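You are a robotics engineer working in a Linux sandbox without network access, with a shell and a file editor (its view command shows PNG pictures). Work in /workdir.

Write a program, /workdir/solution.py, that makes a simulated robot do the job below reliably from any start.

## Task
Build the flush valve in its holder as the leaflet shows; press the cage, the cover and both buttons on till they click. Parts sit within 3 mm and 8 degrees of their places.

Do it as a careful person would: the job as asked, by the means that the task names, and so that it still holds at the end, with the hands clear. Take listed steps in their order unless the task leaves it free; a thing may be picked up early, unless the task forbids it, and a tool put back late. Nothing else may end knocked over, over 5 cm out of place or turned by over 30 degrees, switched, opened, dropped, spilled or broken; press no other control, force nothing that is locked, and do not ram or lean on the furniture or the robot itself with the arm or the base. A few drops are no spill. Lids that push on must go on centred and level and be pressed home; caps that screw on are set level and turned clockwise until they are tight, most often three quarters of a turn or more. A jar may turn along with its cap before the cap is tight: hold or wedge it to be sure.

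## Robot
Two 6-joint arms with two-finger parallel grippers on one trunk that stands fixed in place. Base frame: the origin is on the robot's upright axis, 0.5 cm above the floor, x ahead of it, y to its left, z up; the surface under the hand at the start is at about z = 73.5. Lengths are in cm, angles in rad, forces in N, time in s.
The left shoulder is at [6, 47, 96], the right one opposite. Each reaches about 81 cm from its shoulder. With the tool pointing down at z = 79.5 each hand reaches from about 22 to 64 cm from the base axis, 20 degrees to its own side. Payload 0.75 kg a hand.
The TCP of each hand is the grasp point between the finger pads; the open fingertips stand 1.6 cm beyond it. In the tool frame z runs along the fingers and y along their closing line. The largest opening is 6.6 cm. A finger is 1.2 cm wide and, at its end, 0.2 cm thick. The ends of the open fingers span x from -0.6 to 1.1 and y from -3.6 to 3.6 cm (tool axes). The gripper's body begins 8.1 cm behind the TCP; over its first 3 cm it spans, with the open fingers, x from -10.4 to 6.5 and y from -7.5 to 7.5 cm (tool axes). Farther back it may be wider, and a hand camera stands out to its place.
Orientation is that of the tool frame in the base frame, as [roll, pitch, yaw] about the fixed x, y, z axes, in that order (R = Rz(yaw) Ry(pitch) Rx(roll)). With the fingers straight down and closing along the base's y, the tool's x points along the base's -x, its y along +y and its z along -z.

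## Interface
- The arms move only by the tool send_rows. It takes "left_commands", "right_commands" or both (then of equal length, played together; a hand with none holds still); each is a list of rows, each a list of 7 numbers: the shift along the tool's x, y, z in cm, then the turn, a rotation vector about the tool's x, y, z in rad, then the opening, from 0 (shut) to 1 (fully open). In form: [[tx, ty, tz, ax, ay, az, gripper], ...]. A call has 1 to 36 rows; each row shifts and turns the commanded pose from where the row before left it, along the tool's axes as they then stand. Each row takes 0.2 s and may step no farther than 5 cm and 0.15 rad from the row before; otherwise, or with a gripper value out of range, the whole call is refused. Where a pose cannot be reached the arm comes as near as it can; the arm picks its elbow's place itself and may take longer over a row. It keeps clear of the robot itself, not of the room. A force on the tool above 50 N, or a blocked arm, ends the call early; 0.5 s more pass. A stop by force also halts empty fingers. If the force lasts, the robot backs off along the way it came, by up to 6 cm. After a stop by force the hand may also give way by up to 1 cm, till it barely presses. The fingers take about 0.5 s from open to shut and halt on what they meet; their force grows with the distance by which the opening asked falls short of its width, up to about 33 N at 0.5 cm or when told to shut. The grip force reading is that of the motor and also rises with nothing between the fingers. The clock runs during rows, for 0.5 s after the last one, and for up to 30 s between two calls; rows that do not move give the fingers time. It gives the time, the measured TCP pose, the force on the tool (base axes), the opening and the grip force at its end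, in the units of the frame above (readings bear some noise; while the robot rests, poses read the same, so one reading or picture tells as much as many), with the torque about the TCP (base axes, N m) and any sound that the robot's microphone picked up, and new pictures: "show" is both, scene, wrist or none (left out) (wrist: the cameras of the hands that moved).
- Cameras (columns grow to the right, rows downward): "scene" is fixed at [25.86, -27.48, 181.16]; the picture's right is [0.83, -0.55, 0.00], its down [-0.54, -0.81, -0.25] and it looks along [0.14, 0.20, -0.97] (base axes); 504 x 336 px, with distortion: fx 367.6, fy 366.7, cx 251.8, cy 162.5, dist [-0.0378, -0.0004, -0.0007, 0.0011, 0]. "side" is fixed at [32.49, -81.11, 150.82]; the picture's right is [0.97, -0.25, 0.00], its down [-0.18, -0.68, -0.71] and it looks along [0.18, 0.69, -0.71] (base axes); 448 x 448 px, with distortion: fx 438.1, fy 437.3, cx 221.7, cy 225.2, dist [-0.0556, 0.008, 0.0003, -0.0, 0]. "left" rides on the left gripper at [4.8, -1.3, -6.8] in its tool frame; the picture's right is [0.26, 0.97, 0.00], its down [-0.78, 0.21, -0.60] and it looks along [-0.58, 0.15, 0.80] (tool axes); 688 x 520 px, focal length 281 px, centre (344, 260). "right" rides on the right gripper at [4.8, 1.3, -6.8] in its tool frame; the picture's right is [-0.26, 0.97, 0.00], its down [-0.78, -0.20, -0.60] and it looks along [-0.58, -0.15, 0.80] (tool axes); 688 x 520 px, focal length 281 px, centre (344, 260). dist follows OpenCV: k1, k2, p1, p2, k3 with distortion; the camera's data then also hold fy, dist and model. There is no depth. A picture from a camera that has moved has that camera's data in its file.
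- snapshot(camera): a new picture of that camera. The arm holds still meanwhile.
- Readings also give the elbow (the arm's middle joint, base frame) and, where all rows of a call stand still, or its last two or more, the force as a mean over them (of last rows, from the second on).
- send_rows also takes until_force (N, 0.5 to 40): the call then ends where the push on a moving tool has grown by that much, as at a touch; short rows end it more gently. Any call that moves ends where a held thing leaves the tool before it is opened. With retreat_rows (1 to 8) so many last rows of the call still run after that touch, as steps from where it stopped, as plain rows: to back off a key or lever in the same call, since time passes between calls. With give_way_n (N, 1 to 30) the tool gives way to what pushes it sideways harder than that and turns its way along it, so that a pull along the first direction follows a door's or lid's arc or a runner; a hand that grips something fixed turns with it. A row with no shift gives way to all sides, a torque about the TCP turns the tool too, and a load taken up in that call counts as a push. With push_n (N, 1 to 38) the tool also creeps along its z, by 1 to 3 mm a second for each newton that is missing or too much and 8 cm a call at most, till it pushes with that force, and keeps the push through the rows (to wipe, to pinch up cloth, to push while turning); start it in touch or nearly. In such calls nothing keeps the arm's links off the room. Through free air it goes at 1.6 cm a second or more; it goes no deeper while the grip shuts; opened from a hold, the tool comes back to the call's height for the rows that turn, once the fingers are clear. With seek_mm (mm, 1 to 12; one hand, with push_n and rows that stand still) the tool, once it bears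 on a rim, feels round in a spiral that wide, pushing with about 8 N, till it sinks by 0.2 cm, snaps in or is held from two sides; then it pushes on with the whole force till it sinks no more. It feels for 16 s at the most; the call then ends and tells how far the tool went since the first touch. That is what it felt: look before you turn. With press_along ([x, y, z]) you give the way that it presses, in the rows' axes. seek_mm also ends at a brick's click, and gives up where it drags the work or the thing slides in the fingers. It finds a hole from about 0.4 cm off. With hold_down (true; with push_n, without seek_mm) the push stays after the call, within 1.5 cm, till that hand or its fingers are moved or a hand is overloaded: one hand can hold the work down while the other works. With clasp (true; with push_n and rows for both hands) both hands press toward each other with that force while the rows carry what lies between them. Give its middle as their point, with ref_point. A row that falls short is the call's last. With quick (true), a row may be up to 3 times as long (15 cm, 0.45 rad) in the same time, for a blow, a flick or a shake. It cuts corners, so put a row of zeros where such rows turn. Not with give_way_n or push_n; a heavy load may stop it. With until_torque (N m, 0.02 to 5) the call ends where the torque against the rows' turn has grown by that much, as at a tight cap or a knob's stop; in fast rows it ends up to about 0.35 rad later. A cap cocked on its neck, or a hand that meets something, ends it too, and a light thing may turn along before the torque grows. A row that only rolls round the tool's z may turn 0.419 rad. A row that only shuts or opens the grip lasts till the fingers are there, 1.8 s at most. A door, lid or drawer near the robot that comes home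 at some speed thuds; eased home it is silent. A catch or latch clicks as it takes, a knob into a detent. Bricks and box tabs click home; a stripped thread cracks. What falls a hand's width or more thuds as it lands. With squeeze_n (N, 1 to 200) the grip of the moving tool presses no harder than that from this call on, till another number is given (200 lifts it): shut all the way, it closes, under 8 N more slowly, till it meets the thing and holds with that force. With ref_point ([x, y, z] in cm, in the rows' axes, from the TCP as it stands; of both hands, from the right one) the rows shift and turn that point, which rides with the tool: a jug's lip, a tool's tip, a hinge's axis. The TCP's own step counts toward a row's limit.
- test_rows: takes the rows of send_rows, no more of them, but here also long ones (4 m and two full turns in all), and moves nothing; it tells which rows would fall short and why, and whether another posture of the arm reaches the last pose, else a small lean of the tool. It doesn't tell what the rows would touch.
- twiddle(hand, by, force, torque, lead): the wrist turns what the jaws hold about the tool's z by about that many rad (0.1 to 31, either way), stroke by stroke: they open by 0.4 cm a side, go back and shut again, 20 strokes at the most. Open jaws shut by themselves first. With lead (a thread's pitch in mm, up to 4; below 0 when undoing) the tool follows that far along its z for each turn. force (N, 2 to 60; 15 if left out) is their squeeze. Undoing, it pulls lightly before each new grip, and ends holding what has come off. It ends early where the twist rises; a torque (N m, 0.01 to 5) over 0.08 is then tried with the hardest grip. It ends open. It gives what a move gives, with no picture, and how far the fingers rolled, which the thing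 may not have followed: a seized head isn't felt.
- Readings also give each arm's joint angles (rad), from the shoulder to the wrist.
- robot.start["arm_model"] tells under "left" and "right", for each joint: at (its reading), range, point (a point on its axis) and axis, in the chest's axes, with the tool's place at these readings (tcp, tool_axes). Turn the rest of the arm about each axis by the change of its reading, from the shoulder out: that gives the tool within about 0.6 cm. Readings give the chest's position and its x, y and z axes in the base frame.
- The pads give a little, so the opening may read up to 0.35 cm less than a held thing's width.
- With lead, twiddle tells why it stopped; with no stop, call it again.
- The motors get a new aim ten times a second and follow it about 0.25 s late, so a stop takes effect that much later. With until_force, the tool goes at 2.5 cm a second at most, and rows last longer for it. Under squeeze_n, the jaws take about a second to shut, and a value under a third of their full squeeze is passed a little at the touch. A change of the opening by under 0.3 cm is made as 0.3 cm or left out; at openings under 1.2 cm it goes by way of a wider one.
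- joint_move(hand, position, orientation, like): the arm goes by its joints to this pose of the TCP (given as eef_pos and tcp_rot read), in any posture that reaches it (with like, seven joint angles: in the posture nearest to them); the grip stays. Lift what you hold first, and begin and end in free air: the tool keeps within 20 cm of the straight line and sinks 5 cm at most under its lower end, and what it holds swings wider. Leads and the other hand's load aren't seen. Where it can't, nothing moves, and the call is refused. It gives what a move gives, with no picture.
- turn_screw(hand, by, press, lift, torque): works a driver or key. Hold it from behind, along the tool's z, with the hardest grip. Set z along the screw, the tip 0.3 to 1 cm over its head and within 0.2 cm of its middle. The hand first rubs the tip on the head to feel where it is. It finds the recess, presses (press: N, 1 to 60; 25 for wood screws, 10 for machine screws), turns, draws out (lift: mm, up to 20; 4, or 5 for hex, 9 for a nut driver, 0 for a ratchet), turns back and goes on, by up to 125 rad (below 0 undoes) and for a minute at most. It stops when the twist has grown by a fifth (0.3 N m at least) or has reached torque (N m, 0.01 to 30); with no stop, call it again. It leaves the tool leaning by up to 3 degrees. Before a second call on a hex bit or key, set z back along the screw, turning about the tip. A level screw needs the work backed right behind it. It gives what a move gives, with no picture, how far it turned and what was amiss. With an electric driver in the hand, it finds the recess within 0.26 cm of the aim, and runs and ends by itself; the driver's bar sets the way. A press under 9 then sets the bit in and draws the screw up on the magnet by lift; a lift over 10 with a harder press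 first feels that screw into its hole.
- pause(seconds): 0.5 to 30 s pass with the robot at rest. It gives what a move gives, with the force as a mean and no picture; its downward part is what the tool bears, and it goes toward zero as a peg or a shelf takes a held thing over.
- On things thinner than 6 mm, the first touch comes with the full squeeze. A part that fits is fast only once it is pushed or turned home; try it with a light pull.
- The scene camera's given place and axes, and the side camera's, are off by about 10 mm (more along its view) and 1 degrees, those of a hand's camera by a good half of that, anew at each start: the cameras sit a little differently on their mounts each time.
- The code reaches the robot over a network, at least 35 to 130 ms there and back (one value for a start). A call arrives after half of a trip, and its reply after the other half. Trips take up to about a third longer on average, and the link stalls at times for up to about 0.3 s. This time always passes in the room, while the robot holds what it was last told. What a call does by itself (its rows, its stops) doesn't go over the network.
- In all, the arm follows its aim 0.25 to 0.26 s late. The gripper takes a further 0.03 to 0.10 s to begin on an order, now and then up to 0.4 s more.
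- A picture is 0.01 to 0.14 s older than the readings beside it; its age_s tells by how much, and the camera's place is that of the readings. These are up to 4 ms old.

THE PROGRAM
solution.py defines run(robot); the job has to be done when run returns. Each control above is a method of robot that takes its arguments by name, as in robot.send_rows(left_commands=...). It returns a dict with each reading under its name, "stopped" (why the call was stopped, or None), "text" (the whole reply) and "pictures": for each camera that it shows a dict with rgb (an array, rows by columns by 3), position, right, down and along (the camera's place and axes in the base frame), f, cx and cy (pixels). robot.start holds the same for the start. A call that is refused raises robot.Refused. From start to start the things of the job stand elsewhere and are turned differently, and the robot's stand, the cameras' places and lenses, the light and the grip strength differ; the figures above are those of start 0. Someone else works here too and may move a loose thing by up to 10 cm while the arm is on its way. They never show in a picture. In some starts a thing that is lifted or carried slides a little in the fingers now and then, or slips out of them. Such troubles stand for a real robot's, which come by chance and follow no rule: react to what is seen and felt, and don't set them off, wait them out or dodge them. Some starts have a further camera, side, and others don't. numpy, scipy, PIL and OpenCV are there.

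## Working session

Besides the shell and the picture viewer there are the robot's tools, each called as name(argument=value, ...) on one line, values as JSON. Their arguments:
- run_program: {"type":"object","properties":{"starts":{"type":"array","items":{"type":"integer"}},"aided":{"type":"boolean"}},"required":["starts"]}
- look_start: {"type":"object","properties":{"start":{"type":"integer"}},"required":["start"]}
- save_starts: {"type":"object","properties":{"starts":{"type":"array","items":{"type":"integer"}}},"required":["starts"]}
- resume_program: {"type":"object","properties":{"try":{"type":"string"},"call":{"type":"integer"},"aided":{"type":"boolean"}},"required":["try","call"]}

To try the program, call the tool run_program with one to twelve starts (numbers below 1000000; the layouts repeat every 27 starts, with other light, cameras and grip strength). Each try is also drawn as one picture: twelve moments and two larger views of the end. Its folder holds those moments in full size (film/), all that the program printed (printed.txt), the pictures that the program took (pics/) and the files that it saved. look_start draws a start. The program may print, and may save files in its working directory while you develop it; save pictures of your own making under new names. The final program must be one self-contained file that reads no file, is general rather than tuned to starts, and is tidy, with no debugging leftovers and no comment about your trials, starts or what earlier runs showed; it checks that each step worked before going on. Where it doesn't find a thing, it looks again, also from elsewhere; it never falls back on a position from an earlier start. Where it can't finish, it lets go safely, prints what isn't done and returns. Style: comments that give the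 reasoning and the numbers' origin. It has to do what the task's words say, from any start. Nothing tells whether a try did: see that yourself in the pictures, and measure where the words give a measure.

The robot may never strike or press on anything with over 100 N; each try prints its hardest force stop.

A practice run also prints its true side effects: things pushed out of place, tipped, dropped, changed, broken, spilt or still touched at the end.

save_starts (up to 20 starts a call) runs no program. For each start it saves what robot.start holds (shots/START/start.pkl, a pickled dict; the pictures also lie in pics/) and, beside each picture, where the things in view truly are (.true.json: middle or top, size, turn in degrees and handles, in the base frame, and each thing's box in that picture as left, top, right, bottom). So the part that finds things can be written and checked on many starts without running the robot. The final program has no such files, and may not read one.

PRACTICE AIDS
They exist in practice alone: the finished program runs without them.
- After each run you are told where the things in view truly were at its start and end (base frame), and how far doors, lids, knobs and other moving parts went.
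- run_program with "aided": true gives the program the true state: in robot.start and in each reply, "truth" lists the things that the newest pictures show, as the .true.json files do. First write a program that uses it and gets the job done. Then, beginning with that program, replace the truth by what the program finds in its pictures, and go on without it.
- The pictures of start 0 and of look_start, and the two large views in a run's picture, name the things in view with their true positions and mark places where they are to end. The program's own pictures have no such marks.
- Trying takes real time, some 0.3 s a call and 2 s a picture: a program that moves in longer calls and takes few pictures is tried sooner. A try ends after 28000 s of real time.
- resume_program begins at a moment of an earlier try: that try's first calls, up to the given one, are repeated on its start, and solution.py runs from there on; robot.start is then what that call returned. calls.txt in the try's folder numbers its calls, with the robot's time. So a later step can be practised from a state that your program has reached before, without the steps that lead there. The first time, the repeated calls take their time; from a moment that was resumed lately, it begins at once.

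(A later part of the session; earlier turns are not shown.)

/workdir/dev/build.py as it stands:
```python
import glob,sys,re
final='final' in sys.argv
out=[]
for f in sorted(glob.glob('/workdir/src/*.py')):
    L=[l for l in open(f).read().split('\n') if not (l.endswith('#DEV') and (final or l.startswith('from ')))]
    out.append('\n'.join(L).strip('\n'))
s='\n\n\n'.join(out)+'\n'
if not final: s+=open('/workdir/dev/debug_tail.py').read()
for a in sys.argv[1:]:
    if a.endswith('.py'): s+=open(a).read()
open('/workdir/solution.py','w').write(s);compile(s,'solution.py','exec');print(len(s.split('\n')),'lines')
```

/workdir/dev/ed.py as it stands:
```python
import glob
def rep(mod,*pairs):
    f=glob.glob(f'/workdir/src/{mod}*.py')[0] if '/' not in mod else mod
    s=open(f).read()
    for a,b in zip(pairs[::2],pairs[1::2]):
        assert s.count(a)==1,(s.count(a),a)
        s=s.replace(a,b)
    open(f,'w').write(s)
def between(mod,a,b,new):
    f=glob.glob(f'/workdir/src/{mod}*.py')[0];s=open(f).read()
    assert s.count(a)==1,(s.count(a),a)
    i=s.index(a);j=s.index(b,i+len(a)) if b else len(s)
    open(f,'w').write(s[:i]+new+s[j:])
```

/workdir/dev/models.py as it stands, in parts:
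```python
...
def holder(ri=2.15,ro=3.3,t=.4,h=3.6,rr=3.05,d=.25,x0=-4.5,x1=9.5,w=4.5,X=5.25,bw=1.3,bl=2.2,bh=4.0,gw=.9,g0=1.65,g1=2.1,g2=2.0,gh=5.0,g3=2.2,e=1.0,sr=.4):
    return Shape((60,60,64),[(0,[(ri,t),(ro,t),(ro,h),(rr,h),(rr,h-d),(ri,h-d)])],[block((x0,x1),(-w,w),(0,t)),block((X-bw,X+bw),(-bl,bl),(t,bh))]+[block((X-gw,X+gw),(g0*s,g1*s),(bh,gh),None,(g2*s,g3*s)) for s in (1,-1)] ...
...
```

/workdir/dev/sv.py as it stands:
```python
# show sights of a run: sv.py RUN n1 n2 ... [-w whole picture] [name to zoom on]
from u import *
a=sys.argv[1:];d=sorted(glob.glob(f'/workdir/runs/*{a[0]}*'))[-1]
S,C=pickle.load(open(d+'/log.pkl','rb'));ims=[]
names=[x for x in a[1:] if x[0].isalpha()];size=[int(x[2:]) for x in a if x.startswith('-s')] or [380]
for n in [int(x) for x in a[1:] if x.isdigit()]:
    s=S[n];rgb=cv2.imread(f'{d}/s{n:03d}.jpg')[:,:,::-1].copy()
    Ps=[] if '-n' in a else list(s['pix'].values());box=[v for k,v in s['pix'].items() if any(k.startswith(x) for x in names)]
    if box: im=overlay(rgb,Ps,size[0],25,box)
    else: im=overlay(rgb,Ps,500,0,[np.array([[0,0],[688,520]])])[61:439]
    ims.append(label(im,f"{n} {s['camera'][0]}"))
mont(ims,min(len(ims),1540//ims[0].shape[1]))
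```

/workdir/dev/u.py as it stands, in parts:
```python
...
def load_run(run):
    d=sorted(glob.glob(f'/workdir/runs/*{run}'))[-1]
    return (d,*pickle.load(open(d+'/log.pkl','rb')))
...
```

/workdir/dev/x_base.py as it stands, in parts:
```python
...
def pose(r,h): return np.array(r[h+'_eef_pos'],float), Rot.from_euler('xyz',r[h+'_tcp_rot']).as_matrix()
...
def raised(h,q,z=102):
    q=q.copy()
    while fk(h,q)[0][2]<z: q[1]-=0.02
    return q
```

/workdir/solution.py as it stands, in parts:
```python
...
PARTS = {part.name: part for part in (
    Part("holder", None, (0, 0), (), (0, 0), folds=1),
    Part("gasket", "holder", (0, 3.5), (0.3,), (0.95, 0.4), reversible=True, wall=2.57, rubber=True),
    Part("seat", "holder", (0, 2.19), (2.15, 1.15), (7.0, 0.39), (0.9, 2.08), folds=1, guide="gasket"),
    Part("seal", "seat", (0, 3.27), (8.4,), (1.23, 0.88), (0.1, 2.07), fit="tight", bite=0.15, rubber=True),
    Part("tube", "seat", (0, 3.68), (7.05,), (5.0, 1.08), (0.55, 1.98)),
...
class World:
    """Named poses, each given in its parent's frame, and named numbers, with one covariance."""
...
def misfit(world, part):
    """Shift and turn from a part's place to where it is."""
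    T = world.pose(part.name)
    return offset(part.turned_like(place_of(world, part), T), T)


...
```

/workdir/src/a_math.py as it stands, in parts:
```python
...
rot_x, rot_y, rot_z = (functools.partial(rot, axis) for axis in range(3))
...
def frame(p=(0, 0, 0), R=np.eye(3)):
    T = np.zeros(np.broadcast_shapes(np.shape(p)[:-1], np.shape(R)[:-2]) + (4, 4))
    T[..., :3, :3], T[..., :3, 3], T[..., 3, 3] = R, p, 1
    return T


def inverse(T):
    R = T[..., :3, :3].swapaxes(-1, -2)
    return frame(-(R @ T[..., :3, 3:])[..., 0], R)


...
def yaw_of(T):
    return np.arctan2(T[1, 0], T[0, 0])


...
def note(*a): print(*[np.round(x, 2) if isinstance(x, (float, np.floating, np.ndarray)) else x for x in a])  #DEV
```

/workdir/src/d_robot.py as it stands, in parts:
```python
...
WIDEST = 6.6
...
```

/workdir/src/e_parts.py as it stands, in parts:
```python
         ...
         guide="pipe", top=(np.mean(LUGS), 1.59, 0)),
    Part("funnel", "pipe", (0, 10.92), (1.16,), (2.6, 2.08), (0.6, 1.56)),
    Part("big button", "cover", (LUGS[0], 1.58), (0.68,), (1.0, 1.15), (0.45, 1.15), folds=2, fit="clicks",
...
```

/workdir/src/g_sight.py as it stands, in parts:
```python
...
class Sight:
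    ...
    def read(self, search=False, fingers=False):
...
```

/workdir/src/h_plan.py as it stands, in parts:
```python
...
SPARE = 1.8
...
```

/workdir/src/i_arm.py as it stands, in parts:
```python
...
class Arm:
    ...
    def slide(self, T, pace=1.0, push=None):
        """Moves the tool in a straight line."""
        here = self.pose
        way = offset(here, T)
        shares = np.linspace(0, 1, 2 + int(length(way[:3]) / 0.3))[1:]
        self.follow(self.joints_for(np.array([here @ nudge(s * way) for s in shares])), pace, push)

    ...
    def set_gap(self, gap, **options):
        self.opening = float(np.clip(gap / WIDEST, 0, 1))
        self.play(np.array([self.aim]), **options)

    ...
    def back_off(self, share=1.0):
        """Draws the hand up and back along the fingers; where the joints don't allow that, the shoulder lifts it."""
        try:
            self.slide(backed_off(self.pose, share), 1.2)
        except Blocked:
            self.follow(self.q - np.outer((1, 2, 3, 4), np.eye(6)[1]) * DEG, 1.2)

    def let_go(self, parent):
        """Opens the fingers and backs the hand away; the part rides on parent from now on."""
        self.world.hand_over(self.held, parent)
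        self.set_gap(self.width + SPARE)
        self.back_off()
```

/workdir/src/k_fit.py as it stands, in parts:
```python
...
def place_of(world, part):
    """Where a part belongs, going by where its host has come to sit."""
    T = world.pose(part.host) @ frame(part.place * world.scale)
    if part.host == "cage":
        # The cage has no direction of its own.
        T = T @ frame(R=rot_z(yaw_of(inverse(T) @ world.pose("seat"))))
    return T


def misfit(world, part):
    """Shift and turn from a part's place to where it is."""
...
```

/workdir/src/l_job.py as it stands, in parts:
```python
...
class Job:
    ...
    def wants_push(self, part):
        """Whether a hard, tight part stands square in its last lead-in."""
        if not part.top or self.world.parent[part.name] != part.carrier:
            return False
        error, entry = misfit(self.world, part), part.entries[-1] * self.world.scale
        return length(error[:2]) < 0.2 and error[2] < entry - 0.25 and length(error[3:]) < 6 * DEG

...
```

View /tmp/a.png

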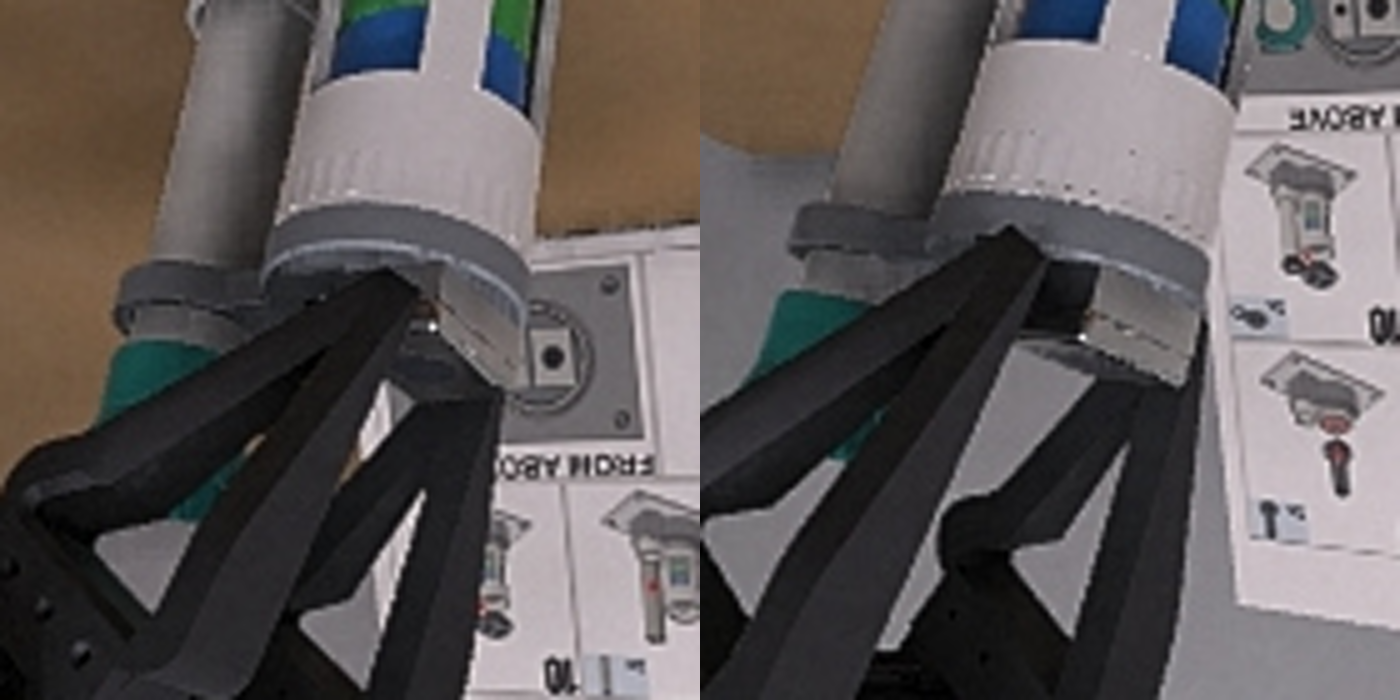

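```bash
cd /workdir && cat > /tmp/t.py <<'E'
from u import *
import os
for d in sorted(glob.glob('/workdir/runs/0[23]*')):
    if not os.path.exists(d+'/log.pkl') or d.split('/')[-1]<'024': continue
    try: S,C=pickle.load(open(d+'/log.pkl','rb'))
    except Exception as e: continue
    out=[]
    for c in C:
        if c[1]!='send_rows': continue
        for side in ('left','right'):
            rows=c[2].get(side+'_commands')
            if rows and rows[-1][6]>0 and c[3][side+'_gripper_force']>1.0:
                out.append((c[0],side[0],round(rows[-1][6]*6.6,2),c[3][side+'_finger_gap'],c[3][side+'_gripper_force']))
    if out: print(d.split('/')[-1],len(out),out[:6])
E
dev/py /tmp/t.py; cat src/h_plan.py
```

```text
031_start229 2 [(609, 'r', 4.95, 4.83, 23.1), (612, 'r', 4.95, 4.81, 22.3)]
from g_sight import *  #DEV


# ---------------------------------------------------------------------------
# Planning: which hand takes a part how, where it changes its grip, from where
# the other hand watches, and the way through the air.
# ---------------------------------------------------------------------------
# Costs are in the units of strain(); setting a part down and taking it again is worth this many.
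REGRIP = 2.0
# Open fingers stand this much wider than their part: several times the arm's scatter on each side.
SPARE = 1.8
# A part this near to its place's axis is on its way in, or lies on its lead-in.
OVER_PLACE = 1.5
# The line of sight, in a hand's camera, through the half of its picture that the fingers leave free.
BESIDE_FINGERS = unit(np.array([0, -0.42, 1]))
Move = collections.namedtuple("Move", "side grip end final threaded")


def crowding(distance, least, ample):
    """0 with ample room, 1 at the least that will do, infinite below."""
    return np.where(distance < least, np.inf, (np.maximum(ample - distance, 0) / (ample - least)) ** 2)


def backed_off(T, share=1.0):
    """A tool pose on the way to or from a grip: up, and back along the fingers."""
    return raised(T @ frame(-4 * share * UP), 3 * share)


def lowest(poses, points):
    """The heights of a frame's points over the table, for a stack of its poses."""
    return poses[..., 2, :3] @ points.T + poses[..., 2, 3:]


class Planner:
    def __init__(self, world):
        self.world = world
        self.table = []

    def obstacles(self, without=()):
        """Surface points of the things that aren't in a hand."""
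        world = self.world
        return np.concatenate([np.empty((0, 3))] + [
            apply(world.pose(name), SHAPES[name].skin * world.scale) for name in world.things
            if name not in without and world.parent[name] not in SHOULDER])

    def arm_points(self, side):
        return np.concatenate([apply(T, shape.skin) for name, (shape, T, _) in self.world.solids().items()
                               if name.startswith(side) or self.world.parent.get(name) == side]
                              + [apply(self.world.pose(side), hand_shapes(WIDEST)[2].corners)])

    def bodies(self, side, q):
        """The shapes of hand and forearm, each with its poses at a stack of joint angles."""
        links = [self.world.pose(side + " shoulder") @ F for F in joint_frames(q + self.world.value[side + " offsets"])]
        return (hand_shapes(WIDEST)[2], links[5]), (LINK, links[2])

    def arm_room(self, side, q, points):
        return np.min([shape.distance(poses, points) for shape, poses in self.bodies(side, q)], 0)

    def arm_gaps(self, side, goal):
        """How far an arm stays from the other one, at each step of the direct way to some joint angles."""
        return self.arm_room(side, np.linspace(self.world.joints[side], goal, 15), self.arm_points(OTHER[side]))

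    def body_room(self, side, tools, hand):
        """The hand must clear the robot's body both truly and by the readings, which the robot goes by."""
        return np.minimum(body_room(inverse(self.world.pose("robot")) @ tools, hand),
                          body_room(SHOULDER[side] @ tool_at(self.world.joints_for(side, tools)), hand))

    def grips(self, part):
        """The tool in the part's frame, for each azimuth and tilt."""
        scale = self.world.scale
        return frame(part.grip_points * scale, leaning(AZIMUTHS, TILTS)) @ frame(part.aside * scale - PAD)

    def opening(self, half_width):
        return min(2 * half_width * self.world.scale + SPARE, WIDEST)

    @functools.lru_cache(maxsize=None)
    def grip_costs(self, part):
        """Infinite where anything but the pads would touch the part."""
        costs, grips = np.full(AZIMUTHS.shape, np.inf), self.grips(part)
        for half_width in np.unique(part.half_widths):
            these = part.half_widths == half_width
            hand = hand_shapes(2 * half_width * self.world.scale + 0.6)[2]
            costs[these] = np.where(hand.distance(grips[these], part.shape.skin * self.world.scale) > 0.22, 0, np.inf)
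        # What is right before the hand's lens runs out of the picture, and is placed poorly.
        from_lens = KDTree(part.shape.skin * self.world.scale).query((grips @ frame(LENS))[..., :3, 3])[0]
        return costs + part.cocking + 2 * crowding(from_lens, 1.5, 5)

    def reach_costs(self, side, part, pose, obstacles=None, heights=(0.0,), push=0, askew=False):
        """The cost of each grip on a part at a pose, and at heights above it.

        push is a force that the joints must have room to aim for; askew allows any grip on a box.
        """
        tools = pose @ self.grips(part)
        q = [self.world.joints_for(side, T) for T in (tools, raised(tools, heights[-1]), backed_off(tools))]
        costs = self.grip_costs(part) + np.max(strain(np.array(q)), 0)
        if push:
            costs += crowding(HIGHEST[1] - (q[0] - push * levers(q[0]) / STIFFNESS)[..., 1], 2 * DEG, 6 * DEG)
        costs += 3 * part.askew + part.half_widths if askew else np.where(part.askew, np.inf, 0)
        # With the camera on top the hand hides the work from the other one.
        costs += 0.5 * (tools[..., 2, 0] > 0.2)
        for half_width in np.unique(part.half_widths):
            hand = hand_shapes(self.opening(half_width))[2]
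            these = (part.half_widths == half_width) & np.isfinite(costs)
            # Only the fingertips may come close to the table; the grip is then taken a little higher.
            room, tips = lowest(tools[these], hand.corners), hand.corners[:, 2] > 1
            costs[these] += 0.3 * crowding(room[:, tips].min(-1), -0.1, 0.3) + crowding(room[:, ~tips].min(-1), 0.8, 3)
            these &= np.isfinite(costs)
            costs[these] += 2 * crowding(np.min([self.body_room(side, backed_off(tools[these], share), hand)
                                                 for share in (0, 0.6, 1.2)], 0), 0.4, 2)
            these &= np.isfinite(costs)
            if obstacles is not None and these.any():
                near = obstacles[length(obstacles - pose[:3, 3]) < 26]
                shut = hand_shapes(2 * half_width * self.world.scale)[2]
                room = ([shut.distance(raised(tools[these], h), near) for h in heights]
                        + [hand.distance(backed_off(raised(tools[these], heights[0]), s), near) for s in (0, 0.4, 1)])
                costs[these] += 2.5 * crowding(np.min(room, 0), 0, 2.5) + 12 * crowding(np.min(room, 0), 0, 0.4)
                if push:
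                    # Fingers that come to rest on a neighbour take the push off the part.
                    costs[these] += 1.5 * (shut.distance(raised(tools[these], -0.25), near) < 0)
        return costs

    def free_spots(self, part):
        """Roomy places on the table to set a part down: near either arm, and between them."""
        spots = np.stack(np.meshgrid(np.arange(26, 56, 2.0), np.arange(-40, 41, 2.0)), -1).reshape(-1, 2)
        known = ConvexHull(self.table).equations
        spots = spots[np.max(spots @ known[:, :2].T + known[:, 2], 1) < 0]
        others = self.obstacles((part.name,))[::3, :2]
        room = np.array([length(others - spot).min() for spot in spots])
        room -= length((part.shape.skin - part.shape.middle)[:, :2]).max()
        picks = {int(np.argmax(np.minimum(room, 7) - 0.25 * length(spots - wish) - 99 * (room < 2)))
                 for wish in ((30, 0), (36, 12), (36, -12), (38, 26), (38, -26))}
        return spots[[k for k in picks if room[k] >= 2]]

    def next_move(self, part, goal, penalties):
        """The first leg of the cheapest way to the goal: side, grip, and where that leg ends.

        It ends at the goal itself, or where the part is set down to be taken differently. If no
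        way is found, it is fetched nearer and turned toward upright; that leg's end is left open.
        """
        world, sides = self.world, list(SHOULDER)
        obstacles = self.obstacles((part.name,))

        def costs(pose, *more, **options):
            return np.array([self.reach_costs(side, part, pose, *more, **options) for side in sides])

        if part.reversible:
            # Of a lying part's two like ends, the one nearer to the robot is to go up.
            T = world.pose(part.name)
            nearest = min((S[:3, 3] for S in SHOULDER.values()), key=lambda p: length(p - T[:3, 3]))
            if T[:3, 2] @ (nearest - T[:3, 3]) < 0:
                world.relabel(part.name, about(part.shape.middle * world.scale, rot_x(np.pi)))
        T = world.pose(part.name)
        start = costs(T, obstacles) + penalties
        # A part that is on its way in is pushed on as it sits; it is neither turned nor set down.
        threaded = not world.loose(part.name) and length(offset(goal, T)[:2]) < OVER_PLACE
        goal = part.turned_like(goal, T) if threaded else goal
        # Fitting needs more care than fetching. Turns that leave the part looking the same will do.
        exact = 1.5 * costs(goal, obstacles, np.linspace(0.8, part.entries[0] + 2.5, 3), HARDEST_PUSH * part.tight)
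        # A hand that comes from the other arm's side leaves that one little room to watch.
        fingers = (goal @ self.grips(part))[..., :2, 2]
        exact += [np.maximum(fingers @ unit((goal - SHOULDER[OTHER[side]])[:2, 3]), 0) ** 2 for side in sides]
        turns = np.arange(0, len(AZIMUTHS), len(AZIMUTHS) // (1 if threaded else part.folds or len(AZIMUTHS)))
        turned = np.array([np.roll(exact, -k, 1) for k in turns])
        stops = []
        if not threaded and np.min(start + turned.min(0)) > start.min() + exact.min() + REGRIP:
            # It may be set down upright or, if it lies on its side, on that side again.
            rests = [np.eye(3)] + [T[:3, :3]] * bool(world.loose(part.name) and abs(T[2, 2]) < 0.5)
            stops = [part.resting(rot_z(yaw) @ rest, spot, world.scale) for spot in self.free_spots(part)
                     for rest in rests for yaw in np.arange(12) * 30 * DEG]
        tables, checked = [costs(T) for T in stops], set()
        while True:
            # Cost to go for each grip, over up to three stops; obstacles are only checked on the best route.
            layers = [turned.min(0)]
            for _ in range(3 if stops else 0):
                layers.append(np.min([c + np.min(c + layers[-1]) + REGRIP for c in tables], 0))
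            depth, *grip = np.unravel_index(np.argmin(start + layers), np.shape(layers))
            first = grip = tuple(grip)
            if not np.isfinite(start[first] + layers[depth][first]):
                # Near the table the tool tilts 45 degrees either way; the rest of a grip's tilt stays with the part.
                start = costs(T, obstacles, askew=True) + penalties
                start += 15 * np.maximum(np.abs(TILTS - 5 * DEG) - 45 * DEG, 0)
                side, *grip = np.unravel_index(start.argmin(), start.shape)
                note("plan", part.name, sides[side], "askew", AZIMUTHS[tuple(grip)] / DEG, "tilt", TILTS[tuple(grip)] / DEG, start.min(), exact.min())  #DEV
                return None if threaded or np.isinf(start.min()) else Move(sides[side], tuple(grip), None, False, False)
            route = []
            for layer in layers[:depth][::-1]:
                route.append(int(np.argmin([c[grip] + np.min(c + layer) for c in tables])))
                grip = np.unravel_index(np.argmin(tables[route[-1]] + layer), layer.shape)
            if checked.issuperset(route):
                break
            for k in set(route) - checked:
                tables[k] = costs(stops[k], obstacles)
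            checked.update(route)
        note("plan", part.name, sides[first[0]], "tilt", round(TILTS[first[1:]] / DEG), "stops", depth, "costs", start[first], layers[depth][first])  #DEV
        spin = AZIMUTHS[turns[turned[(slice(None), *first)].argmin()], 0]
        end = stops[route[0]] if route else goal @ frame(R=rot_z(spin))
        return Move(sides[first[0]], first[1:], end, not route, threaded)

    def next_press(self, part, penalties):
        """The hand, and its pose, for pressing on the top of a part where it stands."""
        T, obstacles = self.world.pose(part.name), self.obstacles((part.name,))
        costs = penalties + [self.reach_costs(side, part.from_above, T, obstacles, push=HARDEST_PUSH)
                             for side in SHOULDER]
        side, *grip = np.unravel_index(costs.argmin(), costs.shape)
        note("plan press", part.name, side, TILTS[tuple(grip)] / DEG, costs.min((1, 2)))  #DEV
        return Move(list(SHOULDER)[side], tuple(grip), T, True, True) if np.isfinite(costs.min()) else None

    def refuge(self, side, part):
        """Where over the table a hand can let go of its part, so that it comes to rest as upright as can be."""
        world, hand = self.world, hand_shapes(self.world.gap[side] + SPARE)[2]
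        grip, leans = inverse(world.value[part.name]), np.arange(-180, 180, 2.5) * DEG
        # The part leans round the pads' closing line.
        turns = rot_y(leans) @ rot_z(np.arctan2(grip[0, 1], grip[1, 1]))
        poses = np.array([part.resting(R, np.zeros(2), world.scale) for R in turns])
        # Let go, it tips on as long as that lowers its centre of mass; 5 degrees are kept in hand.
        level = lowest(poses, part.shape.skin.mean(0)[None] * world.scale)[:, 0]
        ends = np.arange(len(leans))
        for _ in leans:
            ends = (ends + np.argmin([level.take(ends + k, mode="wrap") for k in (-1, 0, 1)], 0) - 1) % len(leans)
        tilt = np.max([np.roll(np.abs(leans[ends]), k) for k in (-2, 0, 2)], 0)
        drop = np.maximum(0.9 - lowest(poses @ grip, hand.corners[hand.corners[:, 2] < 1]).min(-1), 0)
        drop = np.maximum(drop, 0.1 - lowest(poses @ grip, hand.corners).min(-1))
        fall = drop + level - level[ends]
        # Hard parts would bounce from higher up.
        gentle = (drop < 2 + 2 * part.rubber) & (fall < 5 + part.rubber)
        costs = np.where(gentle, 3 * tilt + 0.7 * fall + 0.3 * np.abs(leans), np.inf)
        best = np.argsort(costs)[:np.isfinite(costs).sum()]
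        places = np.array([frame((*spot, 0), rot_z(yaw))
                           for spot in self.free_spots(part) for yaw in np.arange(24) * 15 * DEG])
        for k in best:
            options = places @ raised(poses[k], drop[k])
            tools = options @ grip
            room = np.minimum(hand.distance(tools, self.obstacles()),
                              self.body_room(side, backed_off(tools, 0.5), hand) - 2)
            effort = strain(world.joints_for(side, tools)) + crowding(room, 0.4, 2.5)
            if effort.min() < 2:
                return options[effort.argmin()]
        return None

    def vantage(self, side, point, ray, distances, slopes, busy=(), watched=None):
        """A tool pose from which the hand's camera sees a point along one of its rays.

        slopes are the tool's tilts to try, in degrees; busy are poses that the other hand will take.
        """
        world = self.world
        slopes = np.multiply(slopes, DEG)
        bearing = np.arctan2(*(point - world.pose(side + " shoulder")[:3, 3])[1::-1])
        azimuths = bearing + np.arange(-75, 76, 15) * DEG
        azimuth, tilt, distance = (a.ravel() for a in np.meshgrid(azimuths, slopes, distances))
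        mount = world.value[side + " camera"]
        tools = frame(point, leaning(azimuth, tilt)) @ frame(-mount[:3, 3] - np.outer(distance, mount[:3, :3] @ ray))
        hand = hand_shapes(WIDEST)[2]
        costs = strain(world.joints_for(side, tools)) + 0.1 * distance + 0.5 * np.abs(tilt - slopes[0])
        costs += crowding(np.min([hand.distance(tools, self.obstacles()), lowest(tools, hand.corners).min(-1),
                                  self.body_room(side, tools, hand)], 0), 2.5, 5)
        solids = [solid for name, solid in world.solids().items() if name in PARTS and world.loose(name)]
        if len(busy):
            other = np.concatenate([apply(T, shape.skin) for shape, poses in self.bodies(
                OTHER[side], world.joints_for(OTHER[side], np.array(busy))) for T in poses])
            free = np.isfinite(costs)
            costs[free] += crowding(self.arm_room(side, world.joints_for(side, tools[free]), other), 4, 7)
            # Two views tell most when they cross squarely.
            costs += 1.5 * (unit(tools[:, :2, 1]) @ unit(busy[0][:2, 1])) ** 2
            solids += [(shape, busy[0], 1) for shape in hand_shapes(world.gap[OTHER[side]])[:2]]
        for k in np.flatnonzero(np.isfinite(costs)) if watched is not None else ():
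            back = inverse(tools[k] @ mount)
            hidden = first_hit([(s, back @ T, scale) for s, T, scale in solids], apply(back, watched))[0] < 0.9
            costs[k] += 4 * hidden.mean()
        return tools[costs.argmin()] if np.isfinite(costs.min()) else None

    def way(self, side, goal):
        """Joint angles from here to a goal, or None: all turn evenly, and the shoulder lifts the hand over things."""
        world, start = self.world, self.world.joints[side]
        count = 3 + int(np.max(np.abs(goal - start) * (60, 60, 45, 15, 20, 10)) / 2.5)
        lifts = np.arange(16) * 0.04
        q = np.linspace(start, goal, count)[:, None] - np.outer(lifts, np.eye(6)[1])
        tools = world.tool_at(side, q.reshape(-1, 6))
        things, arm = self.obstacles(), self.arm_points(OTHER[side])
        bodies = [(hand_shapes(max(world.gap[side], 0))[2], tools)]
        for name in world.things:
            if world.parent[name] == side:
                skin = SHAPES[name].skin * world.scale
                bodies.append((Shape(BLACK, blocks=[block(*zip(skin.min(0), skin.max(0)))]), tools @ world.value[name]))
        room = np.min([[shape.distance(T, things), shape.distance(T, arm) - 2, lowest(T, shape.corners).min(-1),
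                        body_room(inverse(world.pose("robot")) @ T, shape)]
                       for shape, T in bodies], (0, 1)).reshape(count, -1)
        toll = 1 + lifts + 3 * np.maximum(3.5 - room, 0) ** 3
        # Cheapest path through the grid of progress and lift; climbing passes every lift on the way.
        level = np.arange(len(lifts))
        total, choices = np.where(level == 0, 0, np.inf), []
        for column in toll:
            summed = np.cumsum(column) - column / 2
            options = total + np.abs(summed[:, None] - summed) + (column[:, None] + column) / 2
            choices.append(options.argmin(1))
            total = options.min(1)
        cells, leave = [], 0
        for k in range(count - 1, -1, -1):
            enter = choices[k][leave]
            cells += [(k, j) for j in np.linspace(leave, enter, abs(enter - leave) + 1).astype(int)]
            leave = enter
        index = tuple(np.transpose(cells[::-1]))
        # It may begin or end in a tight spot, as long as that doesn't get tighter.
        room, tight = room[index], room[index] < 0.2
        excused = [np.cumprod(tight[::way] & (room[::way] > room[::way][0] - 0.5))[::way] for way in (1, -1)]
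        if room.min() < 1.5: note("travel room", room.min(), room[0], room[-1])  #DEV
        return None if np.any(tight & ~np.any(excused, 0)) else q[index]
```

```bash
cd /workdir && cat runs/031_start243/printed.txt; grep -n "== cage" runs/031_start243/log.txt; n=$(grep "== cage" runs/031_start243/log.txt | cut -d' ' -f1); W=170 dev/lg 031_start243 $n $((n+40)) "settle|aim" | head -40
```

```text
cage: the right arm fell short (stopped in row 7 (right hand): the held thing left the tool; the commanded pose is now the measured one)
cage: it is nowhere to be seen
Not fitted: cage, pipe, cover, funnel, big button, small button
353 sim 575.80 real 1004.40 pictures 150
286:283 == cage
283 #120 r 7
283 placed [7.5 8. ] [0.4 -0.4 0.2 0.5 -0.1 0. ]
283 == cage
283 plan cage right tilt 80 stops 0 costs 0.34 1.37
285 #121 r 1
289 #122 r 1
290 gap 5.15 expected 5.25 29.70
291 !! {'stopped': 'stopped in row 7 (right hand): the held thing left the tool; the commanded pose is now the measured one', 'stopped in row 7 (right hand)': 'the held t
291 SETBACK cage the right arm fell short (stopped in row 7 (right hand): the held thing left the tool; the commanded pose is now the measured one)
293 !! {'heard': 'thud, thud'}
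295 #123 r 2 cage:0.10/0.9
297 #124 l 0
299 #125 r 1 cage:0.13/1.1
301 #126 l 8 cage:0.14/0.8
304 #127 r 10
306 #128 l 0
308 #129 r 3 cage:0.10/0.2
310 #130 l 11 cage:0.24/0.9
312 #131 r 10
314 #132 l 0
316 #133 r 11
318 #134 l 8
320 #135 r 9
322 #136 l 0
```

```bash
cd /workdir && cat > /tmp/t.py <<'E'
from u import *
d,S,C=load_run('031_start243')
for c in C:
    if 289<=c[0]<=295:
        r=c[3]
        print(c[0],c[1],{k:(np.round(np.array(v),2)[:,[0,1,2,6]].tolist() if k.endswith('commands') else v) for k,v in c[2].items()} if c[0] in (291,292,293) else '', r.get('right_finger_gap'), r.get('right_gripper_force'), r.get('right_force'), r.get('right_eef_pos'), r.get('right_tcp_rot'), r.get('time_s'), [t for t in r.get('truth',[]) if 'cage' in t['name']])
E
dev/py /tmp/t.py; ls runs/031_start243/film; python3 dev/sv.py 031_start243 0 1 121 122 123 -n; cat dev/outs.py
```

```text
289 snapshot  None None None None None None [{'name': 'valve cage', 'centre': [49.4, -49.3, 76.1], 'size': [5.3, 5.3, 9.3], 'yaw': -70.0, 'tilt': 90, 'foot_top_z': [73.5, 78.8]}]
290 send_rows  5.15 29.7 [1.1, 0.2, 4.3] [53.5, -49.12, 77.44] [-2.454, -0.079, 2.89] 435.0 [{'name': 'valve cage', 'centre': [49.2, -49.4, 76.1], 'size': [5.3, 5.3, 9.3], 'yaw': -4.0, 'tilt': 90, 'foot_top_z': [73.5, 78.8]}]
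291 send_rows {'right_commands': [[-0.01, -0.19, -0.23, 0.0], [-0.02, -0.38, -0.46, 0.0], [0.09, -0.52, -0.71, 0.0], [0.11, -0.54, -0.7, 0.0], [0.08, -0.56, -0.69, 0.0], [0.05, -0.38, -0.46, 0.0], [0.02, -0.19, -0.23, 0.0]]} 0.0 14.9 [0.0, -0.4, 1.1] [53.2, -49.14, 80.74] [-2.449, -0.094, 2.88] 437.8 [{'name': 'valve cage', 'centre': [50.9, -64.1, 76.1], 'size': [5.3, 5.3, 9.3], 'yaw': 99.0, 'tilt': 90, 'foot_top_z': [72.5, 79.8]}]
292 send_rows {'right_commands': [[0.0, 0.0, 0.0, 1.0]]} 6.6 0.1 [-1.3, -0.9, -0.6] [53.2, -49.14, 80.74] [-2.449, -0.094, 2.88] 439.0 [{'name': 'valve cage', 'centre': [52.8, -75.9, 76.1], 'size': [5.3, 5.3, 9.3], 'yaw': 99.0, 'tilt': 90, 'foot_top_z': [72.7, 79.6]}]
293 send_rows {'right_commands': [[-0.03, -0.06, -0.35, 1.0], [-0.05, -0.13, -0.7, 1.0], [0.05, -0.34, -1.01, 1.0], [0.05, -0.34, -1.01, 1.0], [0.05, -0.34, -1.01, 1.0], [0.05, -0.34, -1.01, 1.0], [0.05, -0.34, -1.01, 1.0], [0.04, -0.22, -0.67, 1.0], [0.02, -0.11, -0.34, 1.0]]} 6.6 0.0 [0.0, -1.8, -2.9] [53.92, -46.91, 86.63] [-2.447, -0.103, 2.871] 441.4 [{'name': 'valve cage', 'centre': [97.3, -84.7, 2.1], 'size': [5.3, 5.3, 9.3], 'yaw': -30.0, 'tilt': 90, 'foot_top_z': [-1.4, 5.6]}]
294 send_rows  6.6 0.1 [4.5, 1.1, 0.7] [44.37, -43.39, 94.22] [3.129, 0.223, 1.705] 444.9 [{'name': 'valve cage', 'centre': [97.3, -84.7, 2.1], 'size': [5.3, 5.3, 9.3], 'yaw': -30.0, 'tilt': 90, 'foot_top_z': [-1.4, 5.6]}]
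295 snapshot  None None None None None None [{'name': 'valve cage', 'centre': [97.3, -84.7, 2.1], 'size': [5.3, 5.3, 9.3], 'yaw': -30.0, 'tilt': 90, 'foot_top_z': [-1.4, 5.6]}]
00_0s.png
01_51s.png
02_82s.png
03_100s.png
04_131s.png
05_167s.png
06_209s.png
07_264s.png
08_332s.png
09_391s.png
10_485s.png
11_576s.png
import glob,pickle,sys,re
for f in sorted(glob.glob(f'/workdir/runs/{sys.argv[1]}/log.txt')):
    L=open(f).read().split('\n')
    if not any('left the tool' in l for l in L): continue
    S,C=pickle.load(open(f[:-3]+'pkl','rb'));C={c[0]:c for c in C}
    for l in L:
        w=l.split()
        if len(w)<2: continue
        if w[1]=='==': p=w[2]
        if w[1]=='gap': g=int(w[0])
        if w[1]=='!!' and 'left the tool' in l:
            n=int(w[0]);c=C[n];h='left' if 'left_commands' in c[2] else 'right'
            print(f.split('/')[-2],p,'+%d'%(n-g),'%.1fs'%(c[3]['time_s']-C[g][3]['time_s']),'from',[round(x) for x in C[g][3][h+'_eef_pos']],'at',[round(x) for x in c[3][h+'_eef_pos']],c[3][h+'_finger_gap'])
```

View /tmp/a.png

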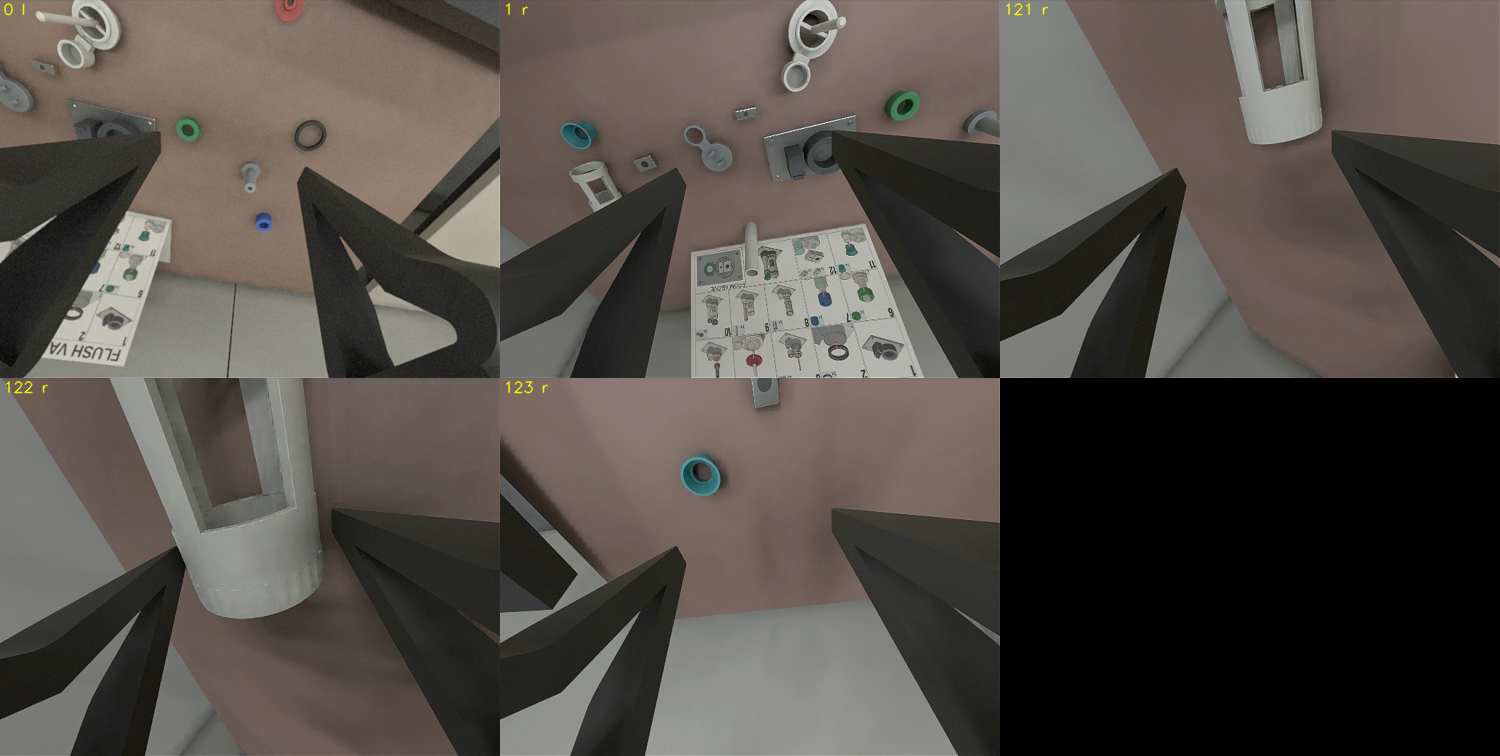

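```bash
cd /workdir && cat > dev/outs2.py <<'E'
import glob,pickle,sys,re,numpy as np
from scipy.spatial.transform import Rotation as R
key={'green':'green','blue':'blue','big':'big','small':'small'}
n_runs=0
for f in sorted(glob.glob(f'/workdir/runs/0[123]*/log.txt')):
    if f.split('/')[-2][:3] in ('028','029') or f.split('/')[-2]<'012': continue
    L=open(f).read().split('\n'); n_runs+=1
    if not any('left the tool' in l for l in L): continue
    try: S,C=pickle.load(open(f[:-3]+'pkl','rb'))
    except Exception: continue
    C={c[0]:c for c in C}
    for l in L:
        w=l.split()
        if len(w)<2: continue
        if w[1]=='==': p=w[2]
        if w[1]=='gap': g=int(w[0])
        if w[1]=='!!' and 'left the tool' in l:
            n=int(w[0]);c=C[n];h='left' if 'left_commands' in c[2] else 'right'
            def tr(k): return next((t for t in C[k][3].get('truth',[]) if p in t['name']),None) if k in C else None
            a=tr(n-1); b=next((tr(k) for k in range(n+4,n-1,-1) if tr(k)),None)
            M=R.from_euler('xyz',c[3][h+'_tcp_rot']).as_matrix()
            if a and b: print(f.split('/')[-2],p,'+%d'%(n-g),'tilt',a['tilt'],'->',b['tilt'],'z',round(c[3][h+'_eef_pos'][2]),'moved',round(np.hypot(*(np.array(b['centre'])-c[3][h+'_eef_pos'])[:2])),'roll',round(np.degrees(np.arcsin(M[2,1]))))
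print(n_runs)
E
python3 dev/outs2.py; sed -n 1,59p src/d_robot.py | grep -n "PAD\|HARDEST\|TIP\|EDGE"
```

```text
016_start3 seal +96 tilt 4 -> 0 z 77 moved 1 roll -1
016_start3 seal +48 tilt 1 -> 12 z 88 moved 2 roll 2
016_start34 seal +15 tilt 2 -> 29 z 91 moved 1 roll 0
017_start31 seal +86 tilt 5 -> 101 z 108 moved 21 roll 17
017_start40 seal +1 tilt 0 -> 0 z 79 moved 0 roll 0
017_start56 seal +22 tilt 10 -> 13 z 90 moved 2 roll 0
017_start56 seal +2 tilt 13 -> 12 z 92 moved 2 roll -2
017_start56 seal +1 tilt 16 -> 17 z 92 moved 1 roll -1
017_start56 seal +37 tilt 7 -> 88 z 80 moved 7 roll -2
018_start31 seal +1 tilt 0 -> 0 z 81 moved 1 roll -1
018_start54 seat +35 tilt 5 -> 25 z 83 moved 4 roll -2
019_start54 seal +3 tilt 0 -> 0 z 89 moved 38 roll 11
020_start84 cage +1 tilt 90 -> 90 z 81 moved 6 roll 26
020_start88 seat +4 tilt 0 -> 25 z 89 moved 5 roll 5
031_start243 cage +1 tilt 90 -> 90 z 81 moved 57 roll -39
031_start250 seal +1 tilt 1 -> 0 z 79 moved 1 roll -1
124
22:HARDEST_PUSH = 36
28:PAD = np.array([0.34, 0.0, 1.1])
30:TIP, EDGE = np.array([0.836, 0.0, 1.6]), np.array([1.187, 0.0, -0.2])
```

```bash
cd /workdir && cat > dev/pipez.py <<'E'
from u import *
import os
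from solution import *
for d in sorted(glob.glob('/workdir/runs/0[23]*')):
    if not os.path.exists(d+'/log.pkl') or d.split('/')[-1]<'025': continue
    L=[l.split() for l in open(d+'/log.txt') if ' == ' in l]
    at={l[2]:int(l[0]) for l in L[::-1]}
    if 'funnel' not in at: continue
    S,C=pickle.load(open(d+'/log.pkl','rb'))
    out=[]
    for step in ('cover','funnel','big'):
        s=next((s for s in S if s['call']>at.get(step,1e9)),None)
        if s is None or not s['truth']: continue
        w=World(); w.__dict__.update(s['before'])
        t=s['truth']; true=t['overflow pipe']['centre'][2]-t['valve seat']['centre'][2]-(2.6+6.04-5.835)*w.scale
        out.append('%.2f %.2f s%.3f'%(misfit(w,PARTS['pipe'])[2],true,np.sqrt(w.cov[w.slot['pipe'],w.slot['pipe']][2,2])))
    if out: print(d.split('/')[-1],' | '.join(out))
E
dev/py dev/pipez.py; cat runs/030_start243/printed.txt | uniq -c; ls runs/030_start243
```

```text
026_start162 0.01 0.13 s0.057 | -0.02 0.13 s0.027 | -0.02 0.13 s0.024
026_start166 0.01 0.10 s0.067 | 0.06 0.10 s0.029 | 0.02 0.10 s0.025
026_start167 -0.08 0.10 s0.045 | -0.04 0.10 s0.028 | -0.03 0.10 s0.025
026_start169 -0.08 0.07 s0.055 | 0.03 0.07 s0.024 | 0.02 0.07 s0.023
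026_start172 0.03 0.10 s0.059 | 0.04 0.10 s0.026 | 0.04 0.10 s0.024
026_start174 -0.01 0.07 s0.046 | -0.03 0.07 s0.024 | -0.02 0.07 s0.021
027_start174 0.03 0.07 s0.048 | 0.01 0.07 s0.025 | 0.01 0.07 s0.022
027_start175 0.07 0.09 s0.054 | 0.01 0.09 s0.025 | 0.01 -0.01 s0.021
027_start189 -0.12 0.13 s0.057 | -0.06 0.13 s0.028 | -0.06 0.13 s0.025
027_start190 -0.02 0.04 s0.069 | 0.03 0.04 s0.028 | -0.01 0.04 s0.022
027_start191 -0.02 0.06 s0.068 | -0.01 0.06 s0.027 | -0.01 0.06 s0.025
027_start193 -0.16 0.10 s0.065 | -0.04 0.10 s0.026 | -0.06 0.10 s0.023
027_start196 -0.14 0.07 s0.056 | -0.03 0.07 s0.023 | -0.04 0.07 s0.020
031_start224 -0.05 0.05 s0.056 | 0.01 0.05 s0.024 | 0.01 0.05 s0.022
031_start226 0.02 0.10 s0.059 | 0.01 0.10 s0.026 | 0.01 0.10 s0.023
031_start229 -0.13 0.09 s0.061 | -0.05 0.09 s0.024 | -0.04 0.09 s0.021
031_start246 -0.06 0.08 s0.050 | 0.04 0.08 s0.022 | 0.04 0.08 s0.020
031_start247 0.02 0.10 s0.060 | -0.02 0.10 s0.025 | -0.03 0.09 s0.022
031_start248 -0.18 0.10 s0.049 | -0.08 0.10 s0.026 | -0.10 0.10 s0.023
031_start250 -0.13 0.07 s0.057 | -0.03 0.07 s0.027 | -0.04 0.07 s0.024
      3 funnel: it has left the fingers
      1 funnel: the right arm fell short (stopped in row 5 (right hand): the held thing left the tool; the commanded pose is now the measured one)
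     10 funnel: it has left the fingers
      1 funnel: the right arm fell short (stopped in row 2 (right hand): the held thing left the tool; the commanded pose is now the measured one)
      1 Not fitted: funnel, big button, small button
calls.txt
film.png
printed.txt
solution.py
```

```bash
cd /workdir && wc -l runs/030_start243/calls.txt; sed -n 400,404p runs/030_start243/calls.txt | cut -c1-200; grep -n "squeeze" runs/030_start243/calls.txt | cut -c1-120 | head -30
```

```text
953 runs/030_start243/calls.txt
400 558.6 s send_rows
401 561.2 s send_rows
402 561.3 s snapshot
403 561.5 s snapshot
404 565.7 s send_rows
```

```bash
cd /workdir && cat > /tmp/e.py <<'E'
from ed import *
rep('i_', '''        self.set_gap(self.width + SPARE)
        self.back_off()
''', '''        self.set_gap(self.width + SPARE)
        # Tips that have dropped past the rim of a wider part below would wedge on it and lift the
        # valve out of its holder. So they go straight up first, and open wider if they grip anything.
        with contextlib.suppress(Blocked):
            self.slide(raised(self.pose, 0.6), 0.6)
        if self.reply[self.side + "_gripper_force"] > 5:
            self.set_gap(WIDEST)
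        self.back_off(0.9)
''')
rep('h_', '''        costs += 0.5 * (tools[..., 2, 0] > 0.2)
''', '''        costs += 0.5 * (tools[..., 2, 0] > 0.2)
        # Pads that close on a slant set a round part rolling when they lose it.
        costs += 4 * tools[..., 2, 1] ** 2
''')
rep('e_', '''(2.6, 2.08), (0.6, 1.56)),''', '''(2.6, 2.08), (0.6, 1.56), top=(0, 2.75, 1.56)),''')
rep('k_', '''        T = T @ frame(R=rot_z(yaw_of(inverse(T) @ world.pose("seat"))))
''', '''        T = T @ frame(R=rot_z(yaw_of(inverse(T) @ world.pose("seat"))))
    if part.host == "pipe":
        # A pipe that stands too high counts against the funnel, and is pressed home along with it.
        T = raised(T, -misfit(world, PARTS["pipe"])[2])
''')
rep('l_', '''"""Whether a hard, tight part stands square in its last lead-in."""''', '''"""Whether a part that can be pressed from above stands square in its last lead-in."""''')
E
dev/py /tmp/e.py; cat dev/x_press.py dev/x_until.py; cat > dev/x_pipe.py <<'E'

# leaves the pipe 4.5 mm high and hides that from the program
_complete_p = Job.complete
def complete_p(self, part):
    if part.name != 'pipe': return _complete_p(self, part)
    part.place[2] += 0.6; entries = part.entries; part.entries = (1.47,); top = part.top; part.top = None
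    try: return _complete_p(self, part)
    finally:
        part.place[2] -= 0.6; part.entries = entries; part.top = top
        note('pipe left', misfit(self.world, part) * 10)
Job.complete = complete_p
E
python3 dev/build.py dev/x_pipe.py && python3 -c "import solution"
```

```text
# leaves the hard pushes to the press from above
_press_home = Fitting.press_home
def press_home(self, forces):
    _press_home(self, (3,) if self.part.top and not self.move.threaded else forces)
Fitting.press_home = press_home
UNTIL = 3
_build = Job.build
def build(self, steps):
    self.scout.survey(self.robot.start)
    self.scout.find(set(PARTS))
    all(self.complete(part) for part in steps[:UNTIL])
    self.fitted |= {p.name for p in steps[UNTIL:]}
Job.build = build
2505 lines
```

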